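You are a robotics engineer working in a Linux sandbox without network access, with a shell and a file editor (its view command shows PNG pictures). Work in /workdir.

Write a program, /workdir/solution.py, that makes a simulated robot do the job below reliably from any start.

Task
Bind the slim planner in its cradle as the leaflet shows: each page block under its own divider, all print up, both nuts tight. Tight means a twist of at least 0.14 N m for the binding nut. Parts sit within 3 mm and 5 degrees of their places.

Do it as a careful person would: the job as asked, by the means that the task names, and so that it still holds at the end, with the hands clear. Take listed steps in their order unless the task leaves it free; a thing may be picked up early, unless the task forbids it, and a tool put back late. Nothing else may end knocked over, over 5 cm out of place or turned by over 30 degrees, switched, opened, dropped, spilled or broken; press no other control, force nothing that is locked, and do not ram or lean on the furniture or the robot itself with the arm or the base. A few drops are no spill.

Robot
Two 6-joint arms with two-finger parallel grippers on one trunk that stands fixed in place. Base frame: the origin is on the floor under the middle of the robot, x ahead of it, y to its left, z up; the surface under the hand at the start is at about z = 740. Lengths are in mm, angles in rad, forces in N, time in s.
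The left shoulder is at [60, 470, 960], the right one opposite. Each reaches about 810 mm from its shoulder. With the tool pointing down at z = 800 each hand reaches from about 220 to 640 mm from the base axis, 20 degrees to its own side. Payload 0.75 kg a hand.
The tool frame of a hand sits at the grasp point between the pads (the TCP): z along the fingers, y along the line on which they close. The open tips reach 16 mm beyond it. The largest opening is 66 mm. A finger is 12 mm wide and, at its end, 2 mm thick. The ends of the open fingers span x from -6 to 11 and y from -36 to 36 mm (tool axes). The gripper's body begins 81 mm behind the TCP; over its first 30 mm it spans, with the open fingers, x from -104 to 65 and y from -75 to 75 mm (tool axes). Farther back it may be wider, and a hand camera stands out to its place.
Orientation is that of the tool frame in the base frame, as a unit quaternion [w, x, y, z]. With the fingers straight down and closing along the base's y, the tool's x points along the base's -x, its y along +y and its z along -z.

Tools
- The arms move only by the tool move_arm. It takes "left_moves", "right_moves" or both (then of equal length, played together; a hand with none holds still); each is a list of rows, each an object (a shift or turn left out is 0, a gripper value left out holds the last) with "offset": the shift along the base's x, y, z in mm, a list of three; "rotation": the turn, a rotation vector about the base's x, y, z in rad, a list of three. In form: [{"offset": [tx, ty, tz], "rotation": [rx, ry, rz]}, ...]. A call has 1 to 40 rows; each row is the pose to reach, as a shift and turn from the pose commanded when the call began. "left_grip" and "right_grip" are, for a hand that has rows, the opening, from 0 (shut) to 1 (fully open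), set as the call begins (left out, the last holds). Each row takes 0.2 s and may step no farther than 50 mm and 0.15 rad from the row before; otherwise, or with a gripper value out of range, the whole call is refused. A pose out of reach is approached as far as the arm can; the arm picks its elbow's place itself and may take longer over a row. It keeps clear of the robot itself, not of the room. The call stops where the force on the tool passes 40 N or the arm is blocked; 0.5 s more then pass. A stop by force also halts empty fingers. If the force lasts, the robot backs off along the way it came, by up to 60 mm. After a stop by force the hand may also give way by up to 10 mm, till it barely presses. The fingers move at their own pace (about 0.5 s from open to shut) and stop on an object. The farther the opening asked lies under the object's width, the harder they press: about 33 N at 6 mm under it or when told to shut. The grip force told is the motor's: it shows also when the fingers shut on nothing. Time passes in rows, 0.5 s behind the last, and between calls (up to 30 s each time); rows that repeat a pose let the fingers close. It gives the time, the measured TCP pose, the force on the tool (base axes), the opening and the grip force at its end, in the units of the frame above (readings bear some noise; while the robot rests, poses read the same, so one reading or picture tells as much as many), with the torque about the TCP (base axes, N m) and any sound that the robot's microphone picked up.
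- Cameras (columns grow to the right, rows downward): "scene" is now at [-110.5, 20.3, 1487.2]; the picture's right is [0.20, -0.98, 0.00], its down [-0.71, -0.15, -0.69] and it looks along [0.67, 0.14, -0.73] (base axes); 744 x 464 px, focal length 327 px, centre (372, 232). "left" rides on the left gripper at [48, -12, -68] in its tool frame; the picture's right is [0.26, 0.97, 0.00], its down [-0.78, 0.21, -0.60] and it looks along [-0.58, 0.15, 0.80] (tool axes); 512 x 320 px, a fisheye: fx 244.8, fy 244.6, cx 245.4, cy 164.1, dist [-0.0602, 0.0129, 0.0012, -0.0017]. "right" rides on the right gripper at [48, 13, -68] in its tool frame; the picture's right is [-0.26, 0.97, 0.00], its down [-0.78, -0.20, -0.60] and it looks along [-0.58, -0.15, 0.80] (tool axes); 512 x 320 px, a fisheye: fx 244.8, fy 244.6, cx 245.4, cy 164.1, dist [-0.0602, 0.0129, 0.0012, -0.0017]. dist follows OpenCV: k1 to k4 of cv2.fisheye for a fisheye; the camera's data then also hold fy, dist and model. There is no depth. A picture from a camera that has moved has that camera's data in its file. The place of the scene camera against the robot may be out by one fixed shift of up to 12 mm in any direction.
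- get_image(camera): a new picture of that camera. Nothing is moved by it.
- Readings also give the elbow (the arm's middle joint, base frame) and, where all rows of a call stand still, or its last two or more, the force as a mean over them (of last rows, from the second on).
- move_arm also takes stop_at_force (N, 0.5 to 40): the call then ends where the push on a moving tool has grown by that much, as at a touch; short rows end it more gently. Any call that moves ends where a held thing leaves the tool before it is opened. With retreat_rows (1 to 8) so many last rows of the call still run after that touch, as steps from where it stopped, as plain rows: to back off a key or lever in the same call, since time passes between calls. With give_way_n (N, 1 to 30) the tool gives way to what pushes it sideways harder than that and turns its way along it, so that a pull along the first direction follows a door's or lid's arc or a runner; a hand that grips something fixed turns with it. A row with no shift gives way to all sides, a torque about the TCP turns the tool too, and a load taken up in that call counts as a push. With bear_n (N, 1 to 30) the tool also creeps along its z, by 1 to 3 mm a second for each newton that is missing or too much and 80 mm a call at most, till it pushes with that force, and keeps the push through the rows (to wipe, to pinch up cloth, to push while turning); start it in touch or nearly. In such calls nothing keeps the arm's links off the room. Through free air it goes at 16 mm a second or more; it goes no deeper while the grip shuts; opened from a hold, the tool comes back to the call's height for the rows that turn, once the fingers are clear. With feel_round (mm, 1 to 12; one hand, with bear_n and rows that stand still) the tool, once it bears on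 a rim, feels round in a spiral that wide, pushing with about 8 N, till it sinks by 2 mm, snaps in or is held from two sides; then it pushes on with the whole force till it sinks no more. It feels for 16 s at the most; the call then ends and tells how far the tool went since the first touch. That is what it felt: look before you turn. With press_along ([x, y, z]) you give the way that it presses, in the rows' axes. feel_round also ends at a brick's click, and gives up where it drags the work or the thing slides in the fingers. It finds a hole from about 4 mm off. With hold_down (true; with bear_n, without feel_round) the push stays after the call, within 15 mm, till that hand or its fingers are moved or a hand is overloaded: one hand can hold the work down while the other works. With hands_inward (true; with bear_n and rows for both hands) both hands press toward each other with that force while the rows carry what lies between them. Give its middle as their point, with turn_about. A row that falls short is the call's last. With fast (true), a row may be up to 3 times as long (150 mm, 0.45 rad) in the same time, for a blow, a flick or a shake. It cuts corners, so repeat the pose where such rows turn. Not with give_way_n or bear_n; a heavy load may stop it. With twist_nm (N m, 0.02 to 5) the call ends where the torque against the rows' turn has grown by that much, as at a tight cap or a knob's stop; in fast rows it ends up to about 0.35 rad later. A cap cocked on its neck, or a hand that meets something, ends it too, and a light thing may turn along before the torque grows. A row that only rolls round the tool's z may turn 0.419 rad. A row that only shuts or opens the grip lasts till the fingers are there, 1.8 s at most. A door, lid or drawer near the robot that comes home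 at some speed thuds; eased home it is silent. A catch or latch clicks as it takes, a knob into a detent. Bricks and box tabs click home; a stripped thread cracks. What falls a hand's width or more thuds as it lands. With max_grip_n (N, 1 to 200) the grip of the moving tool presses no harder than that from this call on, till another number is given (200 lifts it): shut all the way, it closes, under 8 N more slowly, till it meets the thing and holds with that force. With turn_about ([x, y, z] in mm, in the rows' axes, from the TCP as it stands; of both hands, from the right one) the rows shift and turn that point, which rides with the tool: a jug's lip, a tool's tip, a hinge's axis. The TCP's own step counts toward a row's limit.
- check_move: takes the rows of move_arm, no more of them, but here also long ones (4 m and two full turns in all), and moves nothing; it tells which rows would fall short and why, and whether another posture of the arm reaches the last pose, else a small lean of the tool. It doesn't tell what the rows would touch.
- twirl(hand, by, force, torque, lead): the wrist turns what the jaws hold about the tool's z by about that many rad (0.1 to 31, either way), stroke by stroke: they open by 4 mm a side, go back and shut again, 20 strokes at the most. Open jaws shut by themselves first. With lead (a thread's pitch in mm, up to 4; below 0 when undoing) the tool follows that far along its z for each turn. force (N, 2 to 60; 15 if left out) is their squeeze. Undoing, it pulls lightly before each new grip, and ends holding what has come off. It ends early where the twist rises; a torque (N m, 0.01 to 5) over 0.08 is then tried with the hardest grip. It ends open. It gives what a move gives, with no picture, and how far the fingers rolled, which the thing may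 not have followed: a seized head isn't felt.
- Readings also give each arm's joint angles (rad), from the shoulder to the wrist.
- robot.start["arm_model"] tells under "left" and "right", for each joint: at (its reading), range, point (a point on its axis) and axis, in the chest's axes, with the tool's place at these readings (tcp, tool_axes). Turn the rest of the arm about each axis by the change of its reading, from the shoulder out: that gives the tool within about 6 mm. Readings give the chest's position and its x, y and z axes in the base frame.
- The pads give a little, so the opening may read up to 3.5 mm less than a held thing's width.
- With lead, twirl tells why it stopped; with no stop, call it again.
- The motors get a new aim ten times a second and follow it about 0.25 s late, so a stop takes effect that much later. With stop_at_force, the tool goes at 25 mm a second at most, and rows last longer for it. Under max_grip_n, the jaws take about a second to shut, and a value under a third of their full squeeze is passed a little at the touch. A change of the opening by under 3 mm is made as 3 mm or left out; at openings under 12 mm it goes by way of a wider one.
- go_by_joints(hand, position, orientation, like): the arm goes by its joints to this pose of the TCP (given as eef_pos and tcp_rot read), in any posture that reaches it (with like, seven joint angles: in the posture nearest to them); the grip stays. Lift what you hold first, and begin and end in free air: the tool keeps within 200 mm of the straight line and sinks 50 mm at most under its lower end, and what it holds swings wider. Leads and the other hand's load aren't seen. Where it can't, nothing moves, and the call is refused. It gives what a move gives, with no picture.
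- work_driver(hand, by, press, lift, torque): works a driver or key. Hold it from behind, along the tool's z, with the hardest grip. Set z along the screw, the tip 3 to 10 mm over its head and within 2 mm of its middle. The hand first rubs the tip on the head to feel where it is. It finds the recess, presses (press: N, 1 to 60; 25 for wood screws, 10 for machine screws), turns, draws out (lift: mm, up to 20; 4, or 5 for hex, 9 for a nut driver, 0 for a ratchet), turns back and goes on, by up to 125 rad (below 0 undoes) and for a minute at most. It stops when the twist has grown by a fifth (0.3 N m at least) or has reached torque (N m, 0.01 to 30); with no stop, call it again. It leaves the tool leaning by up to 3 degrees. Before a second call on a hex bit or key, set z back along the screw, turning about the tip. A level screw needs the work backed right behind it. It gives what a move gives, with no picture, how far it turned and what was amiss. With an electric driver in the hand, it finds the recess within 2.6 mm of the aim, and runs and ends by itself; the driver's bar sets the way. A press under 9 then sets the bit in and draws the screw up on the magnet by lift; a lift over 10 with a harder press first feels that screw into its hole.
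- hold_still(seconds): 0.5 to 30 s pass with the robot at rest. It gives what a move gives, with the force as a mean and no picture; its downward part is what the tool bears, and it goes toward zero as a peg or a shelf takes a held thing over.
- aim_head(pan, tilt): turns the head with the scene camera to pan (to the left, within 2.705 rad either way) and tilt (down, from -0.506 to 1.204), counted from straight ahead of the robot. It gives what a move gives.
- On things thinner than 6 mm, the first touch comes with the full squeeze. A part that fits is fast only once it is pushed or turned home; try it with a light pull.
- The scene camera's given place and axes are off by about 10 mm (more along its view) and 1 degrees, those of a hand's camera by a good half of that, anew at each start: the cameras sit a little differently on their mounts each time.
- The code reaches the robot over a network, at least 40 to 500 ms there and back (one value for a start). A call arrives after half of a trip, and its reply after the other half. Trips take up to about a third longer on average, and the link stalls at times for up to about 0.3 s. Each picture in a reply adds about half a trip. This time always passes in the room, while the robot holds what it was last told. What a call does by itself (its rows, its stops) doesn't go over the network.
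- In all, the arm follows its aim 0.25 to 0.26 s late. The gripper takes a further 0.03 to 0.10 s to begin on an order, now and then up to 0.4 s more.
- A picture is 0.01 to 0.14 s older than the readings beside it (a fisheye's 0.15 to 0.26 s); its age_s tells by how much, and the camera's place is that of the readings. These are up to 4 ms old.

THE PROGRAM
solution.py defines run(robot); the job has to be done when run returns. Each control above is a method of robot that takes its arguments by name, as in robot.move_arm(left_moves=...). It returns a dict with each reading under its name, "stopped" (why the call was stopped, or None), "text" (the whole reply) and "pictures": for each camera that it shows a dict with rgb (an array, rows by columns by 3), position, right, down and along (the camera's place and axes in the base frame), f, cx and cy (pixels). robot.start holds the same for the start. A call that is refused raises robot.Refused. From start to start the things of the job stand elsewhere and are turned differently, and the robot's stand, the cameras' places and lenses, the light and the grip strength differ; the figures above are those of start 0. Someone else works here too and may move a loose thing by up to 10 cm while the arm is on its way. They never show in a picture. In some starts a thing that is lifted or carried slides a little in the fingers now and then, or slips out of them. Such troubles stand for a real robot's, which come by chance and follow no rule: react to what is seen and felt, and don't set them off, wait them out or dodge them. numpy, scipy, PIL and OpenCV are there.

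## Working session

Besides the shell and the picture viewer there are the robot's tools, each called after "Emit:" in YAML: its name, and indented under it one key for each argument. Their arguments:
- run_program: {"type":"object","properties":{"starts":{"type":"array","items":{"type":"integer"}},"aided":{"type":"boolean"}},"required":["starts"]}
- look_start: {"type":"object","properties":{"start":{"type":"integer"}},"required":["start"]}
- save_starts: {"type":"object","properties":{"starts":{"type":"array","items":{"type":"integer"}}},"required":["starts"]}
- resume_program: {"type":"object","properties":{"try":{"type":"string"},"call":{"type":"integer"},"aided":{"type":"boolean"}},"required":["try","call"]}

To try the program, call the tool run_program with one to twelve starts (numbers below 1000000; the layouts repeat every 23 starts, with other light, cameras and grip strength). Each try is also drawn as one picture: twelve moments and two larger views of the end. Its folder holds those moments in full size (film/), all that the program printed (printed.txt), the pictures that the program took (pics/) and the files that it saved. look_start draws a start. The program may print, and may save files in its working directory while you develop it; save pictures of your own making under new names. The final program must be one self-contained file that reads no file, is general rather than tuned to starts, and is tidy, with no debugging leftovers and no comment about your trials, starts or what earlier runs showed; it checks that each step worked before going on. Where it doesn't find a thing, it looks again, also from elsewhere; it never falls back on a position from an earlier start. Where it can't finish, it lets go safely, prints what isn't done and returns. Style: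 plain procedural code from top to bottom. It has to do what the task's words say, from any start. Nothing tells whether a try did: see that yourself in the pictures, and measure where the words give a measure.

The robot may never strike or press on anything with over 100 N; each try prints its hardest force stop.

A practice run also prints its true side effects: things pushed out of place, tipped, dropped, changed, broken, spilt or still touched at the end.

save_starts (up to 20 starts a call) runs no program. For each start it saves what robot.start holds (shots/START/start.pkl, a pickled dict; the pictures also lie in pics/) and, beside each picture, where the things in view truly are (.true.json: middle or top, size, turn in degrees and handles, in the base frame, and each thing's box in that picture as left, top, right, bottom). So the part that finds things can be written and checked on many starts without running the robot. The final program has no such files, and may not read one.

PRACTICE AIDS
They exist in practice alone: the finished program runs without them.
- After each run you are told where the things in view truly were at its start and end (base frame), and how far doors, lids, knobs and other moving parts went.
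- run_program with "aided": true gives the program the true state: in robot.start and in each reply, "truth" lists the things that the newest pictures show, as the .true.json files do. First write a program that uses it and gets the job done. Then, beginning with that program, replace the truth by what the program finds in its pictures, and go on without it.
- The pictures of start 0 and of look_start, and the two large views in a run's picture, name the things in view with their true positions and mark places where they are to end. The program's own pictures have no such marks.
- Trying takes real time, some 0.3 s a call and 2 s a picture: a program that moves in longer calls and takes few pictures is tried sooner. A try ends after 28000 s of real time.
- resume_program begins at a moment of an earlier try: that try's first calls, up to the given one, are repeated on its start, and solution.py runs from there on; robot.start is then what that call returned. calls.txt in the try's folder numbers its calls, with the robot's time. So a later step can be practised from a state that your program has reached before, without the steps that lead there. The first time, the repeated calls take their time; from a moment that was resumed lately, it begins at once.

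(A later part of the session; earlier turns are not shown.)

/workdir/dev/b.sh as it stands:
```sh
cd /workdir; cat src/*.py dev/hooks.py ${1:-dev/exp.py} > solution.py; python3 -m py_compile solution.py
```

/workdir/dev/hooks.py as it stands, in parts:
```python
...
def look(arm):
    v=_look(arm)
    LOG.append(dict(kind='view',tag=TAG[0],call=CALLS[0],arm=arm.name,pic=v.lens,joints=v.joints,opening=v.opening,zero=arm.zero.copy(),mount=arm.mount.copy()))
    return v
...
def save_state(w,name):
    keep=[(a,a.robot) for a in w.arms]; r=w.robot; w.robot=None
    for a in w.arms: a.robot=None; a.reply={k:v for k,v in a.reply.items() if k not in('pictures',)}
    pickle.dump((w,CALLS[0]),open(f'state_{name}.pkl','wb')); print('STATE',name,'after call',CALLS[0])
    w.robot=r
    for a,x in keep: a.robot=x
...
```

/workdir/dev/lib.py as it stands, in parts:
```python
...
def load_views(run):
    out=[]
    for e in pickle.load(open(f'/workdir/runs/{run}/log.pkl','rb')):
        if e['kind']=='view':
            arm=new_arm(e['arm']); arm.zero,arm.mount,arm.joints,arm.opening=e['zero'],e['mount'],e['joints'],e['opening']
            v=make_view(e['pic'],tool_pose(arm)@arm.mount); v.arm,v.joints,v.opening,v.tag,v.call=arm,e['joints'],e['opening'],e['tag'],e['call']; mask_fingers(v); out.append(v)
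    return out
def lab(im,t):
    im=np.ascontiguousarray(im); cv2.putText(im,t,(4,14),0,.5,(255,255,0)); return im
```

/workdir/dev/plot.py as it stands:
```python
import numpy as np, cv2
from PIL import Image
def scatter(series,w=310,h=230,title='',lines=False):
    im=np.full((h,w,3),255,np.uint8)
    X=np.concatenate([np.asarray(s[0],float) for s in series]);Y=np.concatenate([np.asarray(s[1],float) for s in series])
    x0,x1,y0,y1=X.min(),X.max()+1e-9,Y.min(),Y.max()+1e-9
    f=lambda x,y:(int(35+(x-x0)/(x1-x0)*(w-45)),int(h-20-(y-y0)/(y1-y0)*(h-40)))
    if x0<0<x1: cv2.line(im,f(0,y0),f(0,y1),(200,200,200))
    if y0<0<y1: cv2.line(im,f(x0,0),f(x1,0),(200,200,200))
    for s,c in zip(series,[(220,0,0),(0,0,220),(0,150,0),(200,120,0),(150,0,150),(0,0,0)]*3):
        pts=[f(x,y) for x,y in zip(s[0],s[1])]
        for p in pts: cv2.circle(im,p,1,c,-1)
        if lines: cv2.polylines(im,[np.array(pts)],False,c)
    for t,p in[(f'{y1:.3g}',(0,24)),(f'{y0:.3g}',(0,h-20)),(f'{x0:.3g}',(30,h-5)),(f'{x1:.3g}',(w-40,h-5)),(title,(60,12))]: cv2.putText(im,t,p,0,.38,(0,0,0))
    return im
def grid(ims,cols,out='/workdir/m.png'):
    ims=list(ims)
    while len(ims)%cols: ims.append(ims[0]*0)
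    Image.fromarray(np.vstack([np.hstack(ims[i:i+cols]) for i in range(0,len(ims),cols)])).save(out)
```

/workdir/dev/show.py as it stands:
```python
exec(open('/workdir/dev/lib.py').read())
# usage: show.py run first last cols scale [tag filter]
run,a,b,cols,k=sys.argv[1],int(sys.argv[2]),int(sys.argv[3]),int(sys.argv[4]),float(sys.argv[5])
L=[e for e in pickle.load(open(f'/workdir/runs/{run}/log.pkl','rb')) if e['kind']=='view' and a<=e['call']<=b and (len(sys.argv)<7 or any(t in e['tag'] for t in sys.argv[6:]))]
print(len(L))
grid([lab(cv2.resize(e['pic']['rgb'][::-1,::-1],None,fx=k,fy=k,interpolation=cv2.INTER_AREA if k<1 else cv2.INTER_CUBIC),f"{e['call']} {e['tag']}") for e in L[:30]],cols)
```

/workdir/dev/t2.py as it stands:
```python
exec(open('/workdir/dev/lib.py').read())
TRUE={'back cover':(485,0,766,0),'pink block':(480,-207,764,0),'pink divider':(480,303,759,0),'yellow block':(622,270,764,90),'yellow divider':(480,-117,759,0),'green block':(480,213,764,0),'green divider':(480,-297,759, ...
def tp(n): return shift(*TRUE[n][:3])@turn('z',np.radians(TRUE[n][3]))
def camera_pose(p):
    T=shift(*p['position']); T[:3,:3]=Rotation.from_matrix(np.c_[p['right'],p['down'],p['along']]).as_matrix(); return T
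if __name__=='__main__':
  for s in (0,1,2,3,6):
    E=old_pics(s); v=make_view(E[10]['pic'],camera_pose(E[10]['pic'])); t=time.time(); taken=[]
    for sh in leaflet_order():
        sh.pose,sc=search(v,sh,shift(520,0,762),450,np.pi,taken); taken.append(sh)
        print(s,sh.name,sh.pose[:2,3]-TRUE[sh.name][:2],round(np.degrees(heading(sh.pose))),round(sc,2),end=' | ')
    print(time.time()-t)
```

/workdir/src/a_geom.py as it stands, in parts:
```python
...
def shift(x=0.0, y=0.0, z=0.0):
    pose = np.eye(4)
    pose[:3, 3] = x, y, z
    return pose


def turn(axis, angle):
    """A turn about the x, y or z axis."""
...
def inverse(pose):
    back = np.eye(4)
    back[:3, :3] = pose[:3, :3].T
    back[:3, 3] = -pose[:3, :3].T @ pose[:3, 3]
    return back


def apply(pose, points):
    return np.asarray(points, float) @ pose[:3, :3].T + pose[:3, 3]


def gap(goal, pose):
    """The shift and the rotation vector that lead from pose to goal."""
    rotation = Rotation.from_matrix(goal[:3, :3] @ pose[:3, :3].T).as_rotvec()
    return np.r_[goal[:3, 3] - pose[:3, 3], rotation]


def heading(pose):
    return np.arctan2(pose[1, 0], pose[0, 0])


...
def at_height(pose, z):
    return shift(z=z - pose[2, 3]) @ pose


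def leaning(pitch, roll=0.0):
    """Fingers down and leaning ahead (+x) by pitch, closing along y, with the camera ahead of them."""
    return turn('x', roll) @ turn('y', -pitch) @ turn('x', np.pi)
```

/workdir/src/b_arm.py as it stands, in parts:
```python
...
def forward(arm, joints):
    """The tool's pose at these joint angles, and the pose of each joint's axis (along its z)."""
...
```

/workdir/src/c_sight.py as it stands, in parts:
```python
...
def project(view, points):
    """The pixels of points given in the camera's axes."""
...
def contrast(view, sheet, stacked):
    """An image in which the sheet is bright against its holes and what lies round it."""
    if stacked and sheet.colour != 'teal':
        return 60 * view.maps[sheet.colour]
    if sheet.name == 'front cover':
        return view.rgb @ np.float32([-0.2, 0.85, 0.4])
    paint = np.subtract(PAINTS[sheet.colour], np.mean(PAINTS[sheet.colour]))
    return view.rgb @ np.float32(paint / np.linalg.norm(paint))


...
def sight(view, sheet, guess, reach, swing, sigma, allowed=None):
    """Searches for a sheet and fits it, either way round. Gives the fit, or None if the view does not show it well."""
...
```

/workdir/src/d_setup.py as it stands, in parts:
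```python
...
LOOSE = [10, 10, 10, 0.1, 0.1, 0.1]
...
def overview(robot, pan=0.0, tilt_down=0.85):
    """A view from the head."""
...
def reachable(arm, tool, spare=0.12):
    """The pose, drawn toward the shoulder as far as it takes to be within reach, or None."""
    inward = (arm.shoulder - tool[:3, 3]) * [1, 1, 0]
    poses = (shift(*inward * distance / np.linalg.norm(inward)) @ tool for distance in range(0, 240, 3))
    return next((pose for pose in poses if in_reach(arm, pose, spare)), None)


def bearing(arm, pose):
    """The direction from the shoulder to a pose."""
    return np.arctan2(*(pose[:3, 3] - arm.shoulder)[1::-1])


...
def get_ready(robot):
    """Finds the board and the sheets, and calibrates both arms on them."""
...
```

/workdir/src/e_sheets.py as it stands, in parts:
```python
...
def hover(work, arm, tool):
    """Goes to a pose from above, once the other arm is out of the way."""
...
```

Emit:
run_program:
  starts: [0]
  aided: true

```text
start 0: the program ran to its end; ended at 630 s after 465 calls; force stops 0; side effects: none; picture: runs/013_start0/film.png
truly, at the start (base frame, mm): page block middle [480.0, -207.0, 760.0], turned -90.0 degrees; tab divider middle [480.0, 299.0, 758.0], turned -90.0 degrees; page block middle [622.0, 270.0, 760.0], turned 0.0 degrees; tab divider middle [480.0, -121.0, 758.0], turned -90.0 degrees; page block middle [480.0, 213.0, 760.0], turned -90.0 degrees; tab divider middle [480.0, -301.0, 758.0], turned -90.0 degrees; page block middle [622.0, 80.0, 760.0], turned 0.0 degrees; tab divider middle [480.0, 119.0, 758.0], turned -90.0 degrees; planner front cover middle [625.0, -110.0, 758.0], turned 0.0 degrees; binding nut middle [674.0, -305.0, 754.0], turned 144.0 degrees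; binding nut middle [579.0, -237.0, 754.0], turned -172.0 degrees; planner back cover middle [485.0, 0.0, 788.0], turned -90.0 degrees; binding board middle [525.0, 0.0, 753.0], turned -90.0 degrees
truly, at the end (base frame, mm): page block middle [484.0, 5.0, 769.0], turned -90.0 degrees; tab divider middle [485.0, 1.0, 774.0], turned -90.0 degrees; page block middle [485.0, 5.0, 778.0], turned -90.0 degrees; tab divider middle [484.0, 1.0, 782.0], turned -90.0 degrees; page block middle [484.0, 4.0, 787.0], turned -90.0 degrees; tab divider middle [485.0, 0.0, 791.0], turned -90.0 degrees; page block middle [485.0, 4.0, 796.0], turned -90.0 degrees; tab divider middle [485.0, 1.0, 800.0], turned -90.0 degrees; planner front cover middle [485.0, 1.0, 805.0], turned -90.0 degrees; binding nut middle [674.0, -305.0, 754.0], turned 144.0 degrees; binding nut middle [579.0, -237.0, 754.0], turned -172.0 degrees; caddy middle [335.0, -730.0, 757.0], turned -90.0 degrees; burnisher middle [185.0, -690.0, 752.0], turned -86.0 degrees
6 -0.05 -0.33 -0.17  0.09] open 50.3
  [353] start_on_posts True [-1.77  0.66 -6.31  0.39  0.32  0.04]
   on stack blue block [-0.33  0.42 -2.46] [-1.87 -0.58  0.03] 0.7487684729064039
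STATE s6 after call 357
  [363] approach blue divider left at [472.53 124.47 760.99   0.     0.     0.3 ] tip [ 6.   0.  -5.5] rest None
  [367] see_held [ 0.87 -0.99  0.3  -0.28 -1.   -0.01] open 50.3
  [371] see_held [ 0.15  0.04  0.31 -0.08 -0.26  0.02] open 50.3
  [373] see_held [-0.39 -0.07 -0.33  0.14 -0.11 -0.01] open 50.3
  [375] see_held [ 0.41  0.04  0.54  0.29  0.22 -0.01] open 50.3
  [375] start_on_posts True [-0.67  0.61 -6.38  1.37  0.63  0.22]
   on stack blue divider [-0.24  1.29 -2.54] [ 0.28 -0.3   0.19] 0.7299270072992701
STATE s7 after call 378
  [386] approach front cover right at [ 617.84 -107.23  762.64    0.      0.     90.17] tip [-34.     0.    -6.74] rest [ 473.86 -115.32    0.21]
  [390] see_held [ 1.11  2.25 -2.25 -3.23  1.99  0.63] open 59.2
  [395] see_held [ 0.95 -0.86  2.03 -0.73  3.33  1.45] open 59.2
  [399] lay_down 
  [405] approach front cover right at [ 473.12 -115.71  762.08    0.      0.     -0.21] tip [ 6.   0.  -5.5] rest None
  [410] see_held [-0.03 -0.83 -0.07  0.03  0.5  -0.4 ] open 59.3
Trying again: the right arm did not get through: stopped in row 3 (right hand): the held thing left the tool; the commanded pose is now the measured one.
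  [422] approach front cover right at [ 474.38 -117.38  761.5     0.      0.     -3.81] tip [ 6.   0.  -5.5] rest None
  [433] settle failed (1.3, 1.0, 0.015, 0.02) [ 0.94 -0.33 -2.34  0.77  0.43  0.07]
  [436] see_held [ 1.18  0.57  1.85  0.98 -0.26  0.19] open 59.3
  [440] see_held LOST open 59.3
Trying again: the front cover slipped out.
Traceback (most recent call last):
  File "solution.py", line 1062, in run
    try: main(robot)
         ~~~~^^^^^^^
  File "solution.py", line 1092, in main
    bind_sheet(w,s); save_state(w,f's{i}')
    ~~~~~~~~~~^^^^^
  File "solution.py", line 1001, in bind_sheet
    arm, grip, rest = approach(work, sheet)
                      ~~~~~~~~^^^^^^^^^^^^^
  File "solution.py", line 1069, in g
    try: r=f(*a,**k)
           ~^^^^^^^^
  File "solution.py", line 872, in approach
    relocate(work, sheet)
    ~~~~~~~~^^^^^^^^^^^^^
  File "solution.py", line 1069, in g
    try: r=f(*a,**k)
           ~^^^^^^^^
  File "solution.py", line 860, in relocate
    raise Trouble(f'the {sheet.name} is not to be found')
<run_path>.Trouble: the front cover is not to be found
```

```bash
cd /workdir && cat runs/013_start0/printed.txt | cut -c1-170 | head -120
```

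```text
  [85] see_planner [-0.05  0.32  0.4   0.    0.   -0.04]
  [92] see_planner [-0.29 -0.23  0.5   0.    0.   -0.11]
STATE ready after call 92
  [100] approach pink block right at [ 473.74 -206.34  765.33    0.      0.     -0.04] tip [ 6.   0.  -7.5] rest None
  [105] see_held [ 0.32  1.01  0.4  -0.67 -0.44  0.13] open 50.3
  [109] see_held [ 0.17  0.02  0.13 -0.45 -0.02 -0.03] open 50.3
  [115] see_held [-0.03 -0.03 -0.05  0.2   0.01 -0.  ] open 50.3
  [117] see_held [ 0.11  0.01  0.12 -0.    0.06  0.01] open 50.3
  [117] start_on_posts True [-1.38 -0.88 -7.61 -1.    1.05 -0.1 ]
   on stack pink block [-0.85 -0.62 -1.81] [-0.69 -0.21  0.31] 0.844559585492228
STATE s0 after call 123
  [130] approach pink divider left at [473.58 304.63 761.08   0.     0.     0.22] tip [ 6.   0.  -5.5] rest None
  [135] see_held [-0.99 -0.09 -0.34 -0.2  -1.01 -0.04] open 50.2
  [139] see_held [-0.42  0.08  0.36 -0.26 -0.58  0.07] open 50.2
  [143] see_held [ 0.9  -0.09  0.23  0.7   0.59 -0.04] open 50.2
  [145] see_held [-0.59  0.09 -0.45 -0.46 -0.34  0.08] open 50.2
  [148] see_held [ 0.71 -0.08  0.63  0.32  0.27 -0.03] open 50.2
  [153] see_held [-0.98  0.06 -0.67 -0.65 -0.46 -0.  ] open 50.2
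  [156] see_held [ 0.69  0.03  1.59  0.97  2.09 -0.01] open 50.3
  [156] start_on_posts True [-1.67  0.94 -6.26  1.2   1.82 -0.05]
   on stack pink divider [ 0.84  1.29 -0.13] [-0.79  1.28  0.3 ] 0.656934306569343
STATE s1 after call 161
  [168] approach yellow block left at [613.4  270.21 766.94   0.     0.    90.  ] tip [-6.   0.  -7.5] rest [472.87 304.9    0.33]
  [174] see_held [ 0.08  0.18 -0.23 -0.91  0.29 -0.  ] open 50.2
  [178] see_held [ 0.11  0.01 -0.16  0.28 -0.08 -0.03] open 50.2
  [182] lay_down 
  [189] approach yellow block left at [474.65 305.59 766.46   0.     0.     0.33] tip [ 6.   0.  -7.5] rest None
  [195] see_held [ 0.63 -0.47  0.66 -0.56 -1.07  0.06] open 50.3
  [199] see_held [-0.01  0.05  0.03 -0.43 -0.17  0.04] open 50.3
  [202] see_held [-0.01 -0.05 -0.06  0.24 -0.02 -0.02] open 50.3
  [204] see_held [ 0.1  -0.01  0.    0.21 -0.09  0.02] open 50.3
  [204] start_on_posts True [-0.91  1.18 -6.43  1.25  0.54  0.12]
   on stack yellow block [-0.1   1.14  0.43] [ 1.59 -1.19  0.06] 0.7931034482758621
STATE s2 after call 209
  [217] approach yellow divider right at [ 473.47 -116.42  760.5     0.      0.     -0.01] tip [13.   0.  -5.5] rest None
  [222] see_held [ 0.28  0.13  0.42  0.18 -0.34 -0.27] open 50.3
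  [226] see_held [ 0.16  0.    0.25 -0.21 -0.04 -0.02] open 50.3
  [230] see_held [-0.05 -0.01  0.04  0.02 -0.05 -0.04] open 50.3
  [232] see_held [ 0.04  0.04 -0.25 -0.25 -0.82 -0.  ] open 50.3
  [232] start_on_posts True [-1.19 -1.38 -7.78 -1.13 -0.12 -0.15]
   on stack yellow divider [-0.2   1.04 -0.13] [-0.26 -0.23  0.23] 0.8175182481751825
STATE s3 after call 238
  [245] approach green block left at [472.98 215.03 766.3    0.     0.     0.32] tip [ 6.   0.  -7.5] rest None
  [249] see_held [-0.3  -0.8  -0.28 -0.42 -0.84 -0.41] open 50.3
  [253] see_held [-0.    0.01 -0.05 -0.24 -0.15 -0.01] open 50.3
  [260] see_held [ 0.04  0.01  0.01 -0.07  0.09  0.  ] open 50.3
  [262] see_held [ 0.05 -0.05 -0.16  0.31 -0.79 -0.03] open 50.3
  [262] start_on_posts True [-1.93  0.83 -5.96  0.67 -0.66  0.17]
   on stack green block [-1.31 -0.16 -1.31] [-0.49 -0.03  0.08] 0.8423645320197044
STATE s4 after call 267
  [275] approach green divider right at [ 474.52 -296.39  760.39    0.      0.     -0.1 ] tip [-14.    0.   -5.5] rest None
  [279] see_held [-0.97  1.17  0.11  0.52 -0.56 -0.18] open 50.3
  [283] see_held [ 0.07 -0.19  0.57  0.08 -0.55 -0.18] open 50.3
  [288] see_held [ 0.06 -0.44  1.07  0.2  -0.8  -0.29] open 50.3
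  [300] see_held [-0.05  0.08 -0.23  0.13  0.2   0.07] open 50.3
  [302] see_held [ 0.51  0.52 -0.43 -0.65  1.31  0.44] open 50.3
  [302] start_on_posts True [-0.42 -1.14 -9.92 -1.75  1.68  0.41]
   on stack green divider [ 0.16  0.36 -0.55] [-0.05 -0.59 -0.14] 0.8495575221238938
STATE s5 after call 306
  [316] approach blue block left at [613.95  79.56 765.34   0.     0.    90.01] tip [24. -0. -9.] rest [472.87 304.9    0.33]
  [320] see_held [-0.16  0.45  0.7  -0.79  0.42  0.41] open 50.4
  [324] see_held [ 0.14  0.   -0.14 -0.03  0.06 -0.02] open 50.4
  [328] lay_down 
  [335] approach blue block left at [474.   306.27 766.58   0.     0.     0.45] tip [ 6.   0.  -7.5] rest None
  [340] see_held [ 1.02 -1.43  0.55 -0.76 -1.18 -0.51] open 50.3
  [344] see_held [-0.7  -0.02 -2.14 -0.26 -3.46 -0.47] open 50.3
  [351] see_held [ 0.06  0.02  0.06 -0.02  0.07  0.01] open 50.3
  [353] see_held [-0.24  0.06 -0.05 -0.33 -0.17  0.09] open 50.3
  [353] start_on_posts True [-1.77  0.66 -6.31  0.39  0.32  0.04]
   on stack blue block [-0.33  0.42 -2.46] [-1.87 -0.58  0.03] 0.7487684729064039
STATE s6 after call 357
  [363] approach blue divider left at [472.53 124.47 760.99   0.     0.     0.3 ] tip [ 6.   0.  -5.5] rest None
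  [367] see_held [ 0.87 -0.99  0.3  -0.28 -1.   -0.01] open 50.3
  [371] see_held [ 0.15  0.04  0.31 -0.08 -0.26  0.02] open 50.3
  [373] see_held [-0.39 -0.07 -0.33  0.14 -0.11 -0.01] open 50.3
  [375] see_held [ 0.41  0.04  0.54  0.29  0.22 -0.01] open 50.3
  [375] start_on_posts True [-0.67  0.61 -6.38  1.37  0.63  0.22]
   on stack blue divider [-0.24  1.29 -2.54] [ 0.28 -0.3   0.19] 0.7299270072992701
STATE s7 after call 378
  [386] approach front cover right at [ 617.84 -107.23  762.64    0.      0.     90.17] tip [-34.     0.    -6.74] rest [ 473.86 -115.32    0.21]
  [390] see_held [ 1.11  2.25 -2.25 -3.23  1.99  0.63] open 59.2
  [395] see_held [ 0.95 -0.86  2.03 -0.73  3.33  1.45] open 59.2
  [399] lay_down 
  [405] approach front cover right at [ 473.12 -115.71  762.08    0.      0.     -0.21] tip [ 6.   0.  -5.5] rest None
  [410] see_held [-0.03 -0.83 -0.07  0.03  0.5  -0.4 ] open 59.3
Trying again: the right arm did not get through: stopped in row 3 (right hand): the held thing left the tool; the commanded pose is now the measured one.
  [422] approach front cover right at [ 474.38 -117.38  761.5     0.      0.     -3.81] tip [ 6.   0.  -5.5] rest None
  [433] settle failed (1.3, 1.0, 0.015, 0.02) [ 0.94 -0.33 -2.34  0.77  0.43  0.07]
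  [436] see_held [ 1.18  0.57  1.85  0.98 -0.26  0.19] open 59.3
  [440] see_held LOST open 59.3
Trying again: the front cover slipped out.
Traceback (most recent call last):
  File "solution.py", line 1062, in run
    try: main(robot)
         ~~~~^^^^^^^
  File "solution.py", line 1092, in main
    bind_sheet(w,s); save_state(w,f's{i}')
    ~~~~~~~~~~^^^^^
  File "solution.py", line 1001, in bind_sheet
    arm, grip, rest = approach(work, sheet)
                      ~~~~~~~~^^^^^^^^^^^^^
  File "solution.py", line 1069, in g
    try: r=f(*a,**k)
           ~^^^^^^^^
  File "solution.py", line 872, in approach
    relocate(work, sheet)
    ~~~~~~~~^^^^^^^^^^^^^
  File "solution.py", line 1069, in g
    try: r=f(*a,**k)
           ~^^^^^^^^
  File "solution.py", line 860, in relocate
    raise Trouble(f'the {sheet.name} is not to be found')
<run_path>.Trouble: the front cover is not to be found
```

```bash
cd /workdir && python3 dev/show.py 013_start0 380 470 4 0.75; sed -n 408,414p runs/013_start0/calls.txt | cut -c1-260; cat > dev/t9.py <<'EOF'
exec(open('/workdir/dev/t2.py').read().split("if __name__")[0])
def six(p):
    g=gap(p,np.eye(4)); return np.r_[g[:3],np.degrees(g[3:])]
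V=load_views('013_start0'); w,_=pickle.load(open('/workdir/runs/013_start0/state_ready.pkl','rb'))
A={a.name:a for a in w.arms}
for a in w.arms: print(a.zero*1000)
for sh in w.loose:
    print(sh.name,six(sh.pose)); out=[]
    for v in V:
        if v.call<82: a=A[v.arm.name]; v.camera=forward(a,v.joints+a.zero)[0]@a.mount
        elif v.tag!='approach': continue
        if np.linalg.norm((v.camera[:3,3]-sh.pose[:3,3])[:2])<80:
            f=sight(v,sh,sh.pose,10,.1,LOOSE)
            if f: out.append('(%d h%.0f dz %.1f)'%(v.call,v.camera[2,3]-sh.pose[2,3],f.pose[2,3]-sh.pose[2,3]))
    print('   ',*out)
EOF
python3 dev/t9.py
```

```text
14
408 546.1 s move_arm
409 547.0 s move_arm
410 547.3 s get_image
411 550.0 s move_arm
412 551.4 s move_arm
413 553.0 s move_arm
414 553.3 s get_image
[ -6.78  -4.23   0.67  17.04  46.77 -19.64]
[  6.72 -11.98  15.44   0.93   8.06  20.08]
pink block [ 473.73 -205.59  764.65    0.      0.      0.08]
    (55 h164 dz 0.8) (77 h172 dz -0.2) (96 h124 dz 1.2) (100 h93 dz 0.8)
pink divider [472.87 304.9  759.93   0.     0.     0.33]
    (15 h190 dz -0.1) (37 h177 dz 2.4) (41 h183 dz 0.3) (128 h140 dz 1.0) (130 h107 dz 1.2)
yellow block [614.76 271.65 767.21   0.     0.    90.23]
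    (17 h168 dz -1.8) (39 h178 dz 6.3) (166 h134 dz -0.9) (168 h101 dz -0.2)
yellow divider [ 473.86 -115.32  759.91    0.      0.      0.21]
    (57 h175 dz 0.1) (61 h173 dz -0.9) (71 h176 dz -0.3) (75 h171 dz 0.6) (214 h126 dz 0.7) (217 h93 dz 0.6)
green block [472.94 214.72 765.32   0.     0.     0.21]
    (19 h181 dz 0.1) (21 h177 dz -1.1) (37 h171 dz -0.3) (243 h136 dz 0.8) (245 h106 dz 1.0)
green divider [ 473.89 -295.6   759.01    0.      0.      0.01]
    (53 h179 dz 0.0) (79 h177 dz 0.2) (272 h128 dz 1.2) (275 h93 dz 1.4)
blue block [614.54  81.56 765.02   0.     0.    90.07]
    (312 h131 dz 1.2) (316 h103 dz 0.6)
blue divider [473.15 124.68 759.5    0.     0.     0.17]
    (21 h183 dz 0.2) (35 h189 dz 0.5) (361 h137 dz 1.2) (363 h107 dz 1.5)
front cover [ 617.81 -108.13  761.43    0.      0.     89.97]
    (59 h170 dz 0.2) (73 h173 dz -0.4) (384 h122 dz 3.0) (386 h93 dz 1.3)
```

View /workdir/m.png

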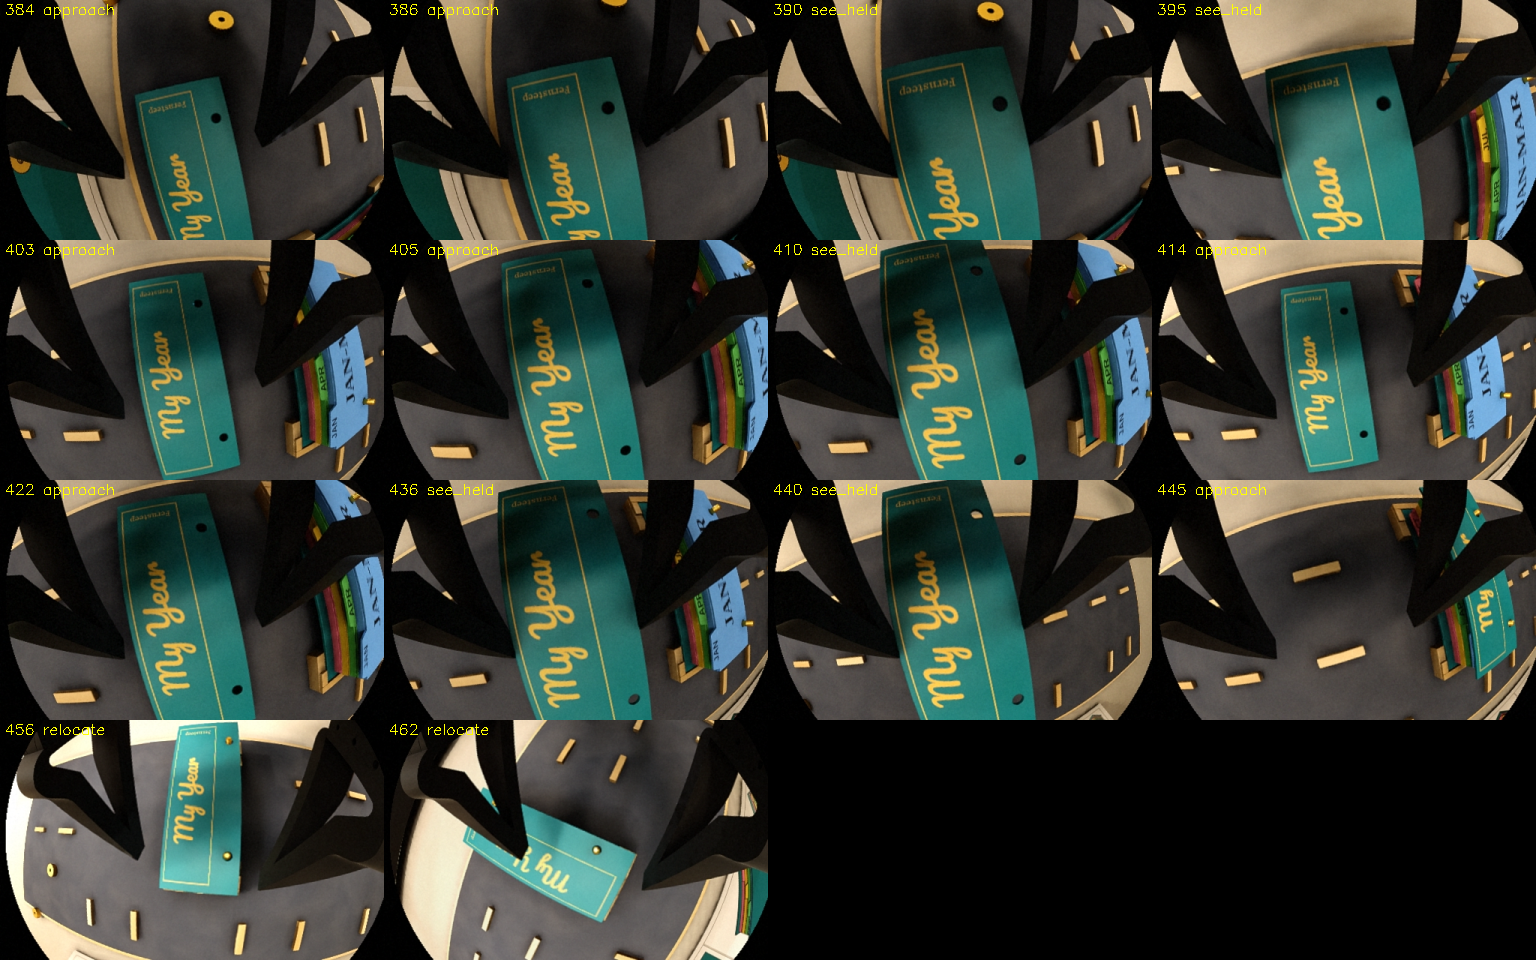

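```bash
cd /workdir && python3 - <<'EOF'
s=open('/workdir/src/c_sight.py').read()
s=s.replace("        return view.rgb @ np.float32([-0.2, 0.85, 0.4])","        return view.rgb[..., 1] - np.minimum(view.rgb[..., 0], view.rgb[..., 2])")
open('/workdir/src/c_sight.py','w').write(s)
EOF
python3 - <<'EOF'
import json,glob
for s in range(20):
    T=json.load(open(f'/workdir/shots/{s}/pics/000_scene.true.json'))['things']
    seen={}
    for c in('scene','right','left'):
        for t in json.load(open(f'/workdir/shots/{s}/pics/000_{c}.true.json'))['things']:
            if 'nut' in t['name']: seen[tuple(t['centre'])]=(t['tilt'],t['yaw'],t['foot_top_z'],t['size'])
    print(s,*[f'{k} tilt {v[0]} yaw {v[1]} {v[2]}' for k,v in seen.items()],sep=' | ')
EOF
```

```text
0 | (674.0, -305.0, 754.0) tilt 0 yaw 144.0 [749.0, 759.0] | (579.0, -237.0, 754.0) tilt 0 yaw -172.0 [749.0, 759.0]
1 | (690.0, -309.0, 745.0) tilt 0 yaw 85.0 [740.0, 750.0] | (519.0, -358.0, 754.0) tilt 0 yaw 116.0 [749.0, 759.0]
2 | (648.0, -253.0, 754.0) tilt 0 yaw 8.0 [749.0, 759.0]
3 | (628.0, -333.0, 754.0) tilt 0 yaw 126.0 [749.0, 759.0]
4 | (685.0, -305.0, 745.0) tilt 0 yaw -14.0 [740.0, 750.0] | (645.0, -360.0, 754.0) tilt 0 yaw 16.0 [749.0, 759.0]
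5 | (668.0, -295.0, 754.0) tilt 0 yaw -22.0 [749.0, 759.0] | (593.0, -393.0, 745.0) tilt 0 yaw 144.0 [740.0, 750.0]
6 | (653.0, -390.0, 749.0) tilt 29 yaw 95.0 [740.0, 759.0] | (494.0, -394.0, 749.0) tilt 90 yaw 5.0 [736.0, 762.0]
7 | (594.0, -236.0, 754.0) tilt 0 yaw -164.0 [749.0, 759.0] | (584.0, -325.0, 754.0) tilt 0 yaw 124.0 [749.0, 759.0]
8 | (579.0, -235.0, 754.0) tilt 0 yaw -85.0 [749.0, 759.0] | (503.0, -372.0, 754.0) tilt 0 yaw -102.0 [749.0, 759.0]
9 | (645.0, -298.0, 754.0) tilt 0 yaw 48.0 [749.0, 759.0] | (528.0, -362.0, 754.0) tilt 0 yaw -156.0 [749.0, 759.0]
10 | (587.0, -226.0, 754.0) tilt 0 yaw -59.0 [749.0, 759.0] | (514.0, -360.0, 754.0) tilt 0 yaw 106.0 [749.0, 759.0]
11 | (466.0, -395.0, 745.0) tilt 0 yaw -78.0 [740.0, 750.0] | (588.0, -394.0, 745.0) tilt 0 yaw 9.0 [740.0, 750.0]
12 | (599.0, -395.0, 745.0) tilt 0 yaw 58.0 [740.0, 750.0] | (502.0, -374.0, 754.0) tilt 0 yaw -118.0 [749.0, 759.0]
13 | (686.0, -229.0, 749.0) tilt 90 yaw 90.0 [736.0, 762.0] | (474.0, -364.0, 754.0) tilt 0 yaw -173.0 [749.0, 759.0]
14 | (624.0, -370.0, 754.0) tilt 0 yaw 63.0 [749.0, 759.0] | (578.0, -393.0, 745.0) tilt 0 yaw -103.0 [740.0, 750.0]
15 | (641.0, -285.0, 754.0) tilt 0 yaw 50.0 [749.0, 759.0] | (481.0, -392.0, 749.0) tilt 90 yaw 1.0 [736.0, 762.0]
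16 | (517.0, -365.0, 754.0) tilt 0 yaw -26.0 [749.0, 759.0] | (590.0, -321.0, 754.0) tilt 0 yaw 114.0 [749.0, 759.0]
17 | (603.0, -240.0, 754.0) tilt 0 yaw -130.0 [749.0, 759.0] | (581.0, -368.0, 754.0) tilt 0 yaw 169.0 [749.0, 759.0]
18 | (665.0, -245.0, 754.0) tilt 0 yaw 103.0 [749.0, 759.0] | (501.0, -374.0, 754.0) tilt 0 yaw -111.0 [749.0, 759.0]
19 | (659.0, -318.0, 754.0) tilt 0 yaw 86.0 [749.0, 759.0] | (562.0, -392.0, 749.0) tilt 90 yaw 4.0 [736.0, 762.0]
```

```bash
cd /workdir && cat > dev/exp.py <<'EOF'
NUTS={}
def main(robot):
    w=get_ready(robot); save_state(w,'ready'); L,R=w.arms
    TAG[0]='scene'; overview(robot)
    nuts=[t for t in robot.truth if 'nut' in t['name']]
    for n in nuts:
        print(n)
        p=shift(*n['centre'])
        for pitch,yaw,z,back in((.3,.7,850,.7),(.3,-.7,850,.7),(0,2.6,830,.6),(0,1.5,810,.6),(0.1,3.14,795,0.3)):
            t=turn('z',bearing(R,p)+R.side*yaw)@leaning(pitch)
            t=reachable(R,at_height(shift(*p[:3,3]-(t@R.mount)[:3,3]*back)@t,z))
            if t is None: continue
            hover(w,R,t); TAG[0]='nut %d %d %d %d'%(*n['centre'],n['tilt']); look(R)
EOF
sh dev/b.sh
```

```text
(no output)
```

Emit:
run_program:
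  starts: [1,2,3,6,13]
  aided: true

```text
start 1: the program ran to its end; ended at 185 s after 128 calls; force stops 0; side effects: none; picture: runs/014_start1/film.png
truly, at the start (base frame, mm): page block middle [480.0, -207.0, 760.0], turned -90.0 degrees; tab divider middle [480.0, 299.0, 758.0], turned -90.0 degrees; page block middle [622.0, 270.0, 760.0], turned 0.0 degrees; tab divider middle [480.0, -121.0, 758.0], turned -90.0 degrees; page block middle [480.0, 213.0, 760.0], turned -90.0 degrees; tab divider middle [480.0, -301.0, 758.0], turned -90.0 degrees; page block middle [622.0, 80.0, 760.0], turned 0.0 degrees; tab divider middle [480.0, 119.0, 758.0], turned -90.0 degrees; planner front cover middle [625.0, -110.0, 758.0], turned 0.0 degrees; binding nut middle [690.0, -309.0, 745.0], turned 85.0 degrees; binding nut middle [519.0, -358.0, 754.0], turned 116.0 degrees; planner back cover middle [485.0, 0.0, 788.0], turned -90.0 degrees; binding board middle [525.0, 0.0, 753.0], turned -90.0 degrees
truly, at the end (base frame, mm): page block middle [480.0, -207.0, 760.0], turned -90.0 degrees; tab divider middle [480.0, 299.0, 758.0], turned -90.0 degrees; page block middle [622.0, 270.0, 760.0], turned 0.0 degrees; tab divider middle [480.0, -121.0, 758.0], turned -90.0 degrees; page block middle [480.0, 213.0, 760.0], turned -90.0 degrees; tab divider middle [480.0, -301.0, 758.0], turned -90.0 degrees; page block middle [622.0, 80.0, 760.0], turned 0.0 degrees; tab divider middle [480.0, 119.0, 758.0], turned -90.0 degrees; planner front cover middle [625.0, -110.0, 758.0], turned 0.0 degrees; binding nut middle [690.0, -309.0, 745.0], turned 85.0 degrees; binding nut middle [519.0, -358.0, 754.0], turned 116.0 degrees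; binding board middle [525.0, 0.0, 753.0], turned -90.0 degrees; planner back cover middle [485.0, 0.0, 788.0], turned -90.0 degrees; caddy middle [335.0, -730.0, 757.0], turned -90.0 degrees; planner leaflet middle [798.0, -2.0, 873.0], turned -91.0 degrees
STATE ready after call 80
{'name': 'binding nut', 'centre': [690.0, -309.0, 745.0], 'size': [20.0, 20.0, 10.0], 'yaw': 85.0, 'tilt': 0, 'foot_top_z': [740.0, 750.0]}
{'name': 'binding nut', 'centre': [519.0, -358.0, 754.0], 'size': [20.0, 20.0, 10.0], 'yaw': 116.0, 'tilt': 0, 'foot_top_z': [749.0, 759.0]}

start 2: the program ran to its end; ended at 187 s after 127 calls; force stops 0; side effects: none; picture: runs/014_start2/film.png
truly, at the start (base frame, mm): page block middle [480.0, -207.0, 760.0], turned -90.0 degrees; tab divider middle [480.0, 299.0, 758.0], turned -90.0 degrees; page block middle [622.0, 270.0, 760.0], turned 0.0 degrees; tab divider middle [480.0, -121.0, 758.0], turned -90.0 degrees; page block middle [480.0, 213.0, 760.0], turned -90.0 degrees; tab divider middle [480.0, -301.0, 758.0], turned -90.0 degrees; page block middle [622.0, 80.0, 760.0], turned 0.0 degrees; tab divider middle [480.0, 119.0, 758.0], turned -90.0 degrees; planner front cover middle [625.0, -110.0, 758.0], turned 0.0 degrees; binding nut middle [648.0, -253.0, 754.0], turned 8.0 degrees; planner back cover middle [485.0, 0.0, 788.0], turned -90.0 degrees; binding board middle [525.0, 0.0, 753.0], turned -90.0 degrees
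truly, at the end (base frame, mm): page block middle [480.0, -207.0, 760.0], turned -90.0 degrees; tab divider middle [480.0, 299.0, 758.0], turned -90.0 degrees; page block middle [622.0, 270.0, 760.0], turned 0.0 degrees; tab divider middle [480.0, -121.0, 758.0], turned -90.0 degrees; page block middle [480.0, 213.0, 760.0], turned -90.0 degrees; tab divider middle [480.0, -301.0, 758.0], turned -90.0 degrees; page block middle [622.0, 80.0, 760.0], turned 0.0 degrees; tab divider middle [480.0, 119.0, 758.0], turned -90.0 degrees; planner front cover middle [625.0, -110.0, 758.0], turned 0.0 degrees; binding nut middle [648.0, -253.0, 754.0], turned 8.0 degrees; binding nut middle [646.0, -388.0, 750.0], turned -145.0 degrees; binding board middle [525.0, 0.0, 753.0], turned -90.0 degrees; planner back cover middle [485.0, 0.0, 788.0], turned -90.0 degrees; planner leaflet middle [793.0, 6.0, 873.0], turned -90.0 degrees
STATE ready after call 80
{'name': 'binding nut', 'centre': [648.0, -253.0, 754.0], 'size': [20.0, 20.0, 10.0], 'yaw': 8.0, 'tilt': 0, 'foot_top_z': [749.0, 759.0]}
{'name': 'binding nut', 'centre': [646.0, -388.0, 750.0], 'size': [20.0, 20.0, 10.0], 'yaw': -145.0, 'tilt': 34, 'foot_top_z': [738.0, 762.0]}

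start 3: the program ran to its end; ended at 189 s after 127 calls; force stops 0; side effects: none; picture: runs/014_start3/film.png
truly, at the start (base frame, mm): page block middle [480.0, -207.0, 760.0], turned -90.0 degrees; tab divider middle [480.0, 299.0, 758.0], turned -90.0 degrees; page block middle [622.0, 270.0, 760.0], turned 0.0 degrees; tab divider middle [480.0, -121.0, 758.0], turned -90.0 degrees; page block middle [480.0, 213.0, 760.0], turned -90.0 degrees; tab divider middle [480.0, -301.0, 758.0], turned -90.0 degrees; page block middle [622.0, 80.0, 760.0], turned 0.0 degrees; tab divider middle [480.0, 119.0, 758.0], turned -90.0 degrees; planner front cover middle [625.0, -110.0, 758.0], turned 0.0 degrees; binding nut middle [628.0, -333.0, 754.0], turned 126.0 degrees; planner back cover middle [485.0, 0.0, 788.0], turned -90.0 degrees; binding board middle [525.0, 0.0, 753.0], turned -90.0 degrees
truly, at the end (base frame, mm): page block middle [480.0, -206.0, 760.0], turned -90.0 degrees; tab divider middle [480.0, 300.0, 758.0], turned -90.0 degrees; page block middle [622.0, 270.0, 760.0], turned 0.0 degrees; tab divider middle [480.0, -120.0, 758.0], turned -90.0 degrees; page block middle [480.0, 214.0, 760.0], turned -90.0 degrees; tab divider middle [480.0, -300.0, 758.0], turned -90.0 degrees; page block middle [622.0, 80.0, 760.0], turned 0.0 degrees; tab divider middle [480.0, 120.0, 758.0], turned -90.0 degrees; planner front cover middle [625.0, -110.0, 758.0], turned 0.0 degrees; binding nut middle [611.0, -242.0, 754.0], turned 127.0 degrees; binding nut middle [525.0, -389.0, 749.0], turned 142.0 degrees; binding board middle [525.0, 0.0, 753.0], turned -90.0 degrees; planner back cover middle [485.0, 0.0, 788.0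], turned -90.0 degrees; caddy middle [335.0, -730.0, 757.0], turned -90.0 degrees
STATE ready after call 80
{'name': 'binding nut', 'centre': [628.0, -333.0, 754.0], 'size': [20.0, 20.0, 10.0], 'yaw': 126.0, 'tilt': 0, 'foot_top_z': [749.0, 759.0]}
{'name': 'binding nut', 'centre': [525.0, -389.0, 749.0], 'size': [20.0, 20.0, 10.0], 'yaw': 142.0, 'tilt': 32, 'foot_top_z': [738.0, 761.0]}

start 6: the program ran to its end; ended at 93 s after 80 calls; force stops 0; side effects: none; picture: runs/014_start6/film.png
truly, at the start (base frame, mm): page block middle [480.0, -207.0, 760.0], turned -90.0 degrees; tab divider middle [480.0, 299.0, 758.0], turned -90.0 degrees; page block middle [622.0, 270.0, 760.0], turned 0.0 degrees; tab divider middle [480.0, -121.0, 758.0], turned -90.0 degrees; page block middle [480.0, 213.0, 760.0], turned -90.0 degrees; tab divider middle [480.0, -301.0, 758.0], turned -90.0 degrees; page block middle [622.0, 80.0, 760.0], turned 0.0 degrees; tab divider middle [480.0, 119.0, 758.0], turned -90.0 degrees; planner front cover middle [625.0, -110.0, 758.0], turned 0.0 degrees; binding nut middle [653.0, -390.0, 749.0], turned 95.0 degrees; binding nut middle [494.0, -394.0, 749.0], turned 5.0 degrees; planner back cover middle [485.0, 0.0, 788.0], turned -90.0 degrees; binding board middle [525.0, 0.0, 753.0], turned -90.0 degrees; planner leaflet middle [802.0, 68.0, 873.0], turned -86.0 degrees
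truly, at the end (base frame, mm): page block middle [480.0, -207.0, 760.0], turned -90.0 degrees; tab divider middle [480.0, 299.0, 758.0], turned -90.0 degrees; page block middle [622.0, 270.0, 760.0], turned 0.0 degrees; tab divider middle [480.0, -121.0, 758.0], turned -90.0 degrees; page block middle [480.0, 213.0, 760.0], turned -90.0 degrees; tab divider middle [480.0, -301.0, 758.0], turned -90.0 degrees; page block middle [622.0, 80.0, 760.0], turned 0.0 degrees; tab divider middle [480.0, 119.0, 758.0], turned -90.0 degrees; planner front cover middle [625.0, -110.0, 758.0], turned 0.0 degrees; binding nut middle [653.0, -390.0, 749.0], turned 95.0 degrees; binding nut middle [494.0, -394.0, 749.0], turned 5.0 degrees; caddy middle [335.0, -730.0, 757.0], turned -90.0 degrees; burnisher middle [185.0, -690.0, 752.0], turned -86.0 degrees
Traceback (most recent call last):
  File "solution.py", line 1062, in run
    try: main(robot)
         ~~~~^^^^^^^
  File "solution.py", line 1089, in main
    w=get_ready(robot); save_state(w,'ready'); L,R=w.arms
  File "solution.py", line 689, in get_ready
    raise Trouble('the arms could not be calibrated')
<run_path>.Trouble: the arms could not be calibrated

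start 13: the program ran to its end; ended at 200 s after 127 calls; force stops 0; side effects: none; picture: runs/014_start13/film.png
truly, at the start (base frame, mm): page block middle [480.0, -207.0, 760.0], turned -90.0 degrees; tab divider middle [480.0, 299.0, 758.0], turned -90.0 degrees; page block middle [622.0, 270.0, 760.0], turned 0.0 degrees; tab divider middle [480.0, -121.0, 758.0], turned -90.0 degrees; page block middle [480.0, 213.0, 760.0], turned -90.0 degrees; tab divider middle [480.0, -301.0, 758.0], turned -90.0 degrees; page block middle [622.0, 80.0, 760.0], turned 0.0 degrees; tab divider middle [480.0, 119.0, 758.0], turned -90.0 degrees; planner front cover middle [625.0, -110.0, 758.0], turned 0.0 degrees; binding nut middle [686.0, -229.0, 749.0], turned 90.0 degrees; binding nut middle [474.0, -364.0, 754.0], turned -173.0 degrees; planner back cover middle [485.0, 0.0, 788.0], turned -90.0 degrees; binding board middle [525.0, 0.0, 753.0], turned -90.0 degrees
truly, at the end (base frame, mm): page block middle [480.0, -207.0, 760.0], turned -90.0 degrees; tab divider middle [480.0, 299.0, 758.0], turned -90.0 degrees; page block middle [622.0, 270.0, 760.0], turned 0.0 degrees; tab divider middle [480.0, -121.0, 758.0], turned -90.0 degrees; page block middle [480.0, 213.0, 760.0], turned -90.0 degrees; tab divider middle [480.0, -301.0, 758.0], turned -90.0 degrees; page block middle [622.0, 80.0, 760.0], turned 0.0 degrees; tab divider middle [480.0, 119.0, 758.0], turned -90.0 degrees; planner front cover middle [625.0, -110.0, 758.0], turned 0.0 degrees; binding nut middle [686.0, -229.0, 749.0], turned 90.0 degrees; binding nut middle [474.0, -364.0, 754.0], turned -173.0 degrees; planner back cover middle [485.0, 0.0, 788.0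], turned -90.0 degrees; binding board middle [525.0, 0.0, 753.0], turned -90.0 degrees; caddy middle [335.0, -730.0, 757.0], turned -90.0 degrees
STATE ready after call 80
{'name': 'binding nut', 'centre': [686.0, -229.0, 749.0], 'size': [20.0, 20.0, 10.0], 'yaw': 90.0, 'tilt': 90, 'foot_top_z': [736.0, 762.0]}
{'name': 'binding nut', 'centre': [474.0, -364.0, 754.0], 'size': [20.0, 20.0, 10.0], 'yaw': -173.0, 'tilt': 0, 'foot_top_z': [749.0, 759.0]}
```

```bash
cd /workdir && cat > dev/t10.py <<'EOF'
exec(open('/workdir/dev/lib.py').read())
ims=[]
for s in (1,2,3,13):
    w,_=pickle.load(open(f'/workdir/runs/014_start{s}/state_ready.pkl','rb'))
    d=shift(*w.back.pose[:3,3])@turn('z',heading(w.back.pose))@shift(-485,0,-766)
    V=[v for v in load_views(f'014_start{s}') if v.tag.startswith('nut')]
    for v in V:
        p=apply(d,list(map(float,v.tag.split()[1:4]))); u=project(v,apply(inverse(v.camera),p))
        ims.append(lab(cv2.resize(cv2.getRectSubPix(v.lens['rgb'],(76,76),tuple(map(float,u))),None,fx=2,fy=2,interpolation=cv2.INTER_CUBIC),f'{s} {v.call} t{v.tag.split()[4]}'))
grid(ims,10)
EOF
python3 dev/t10.py; cp m.png m1.png; python3 dev/show.py 014_start6 0 80 6 0.5
```

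```text
34
```

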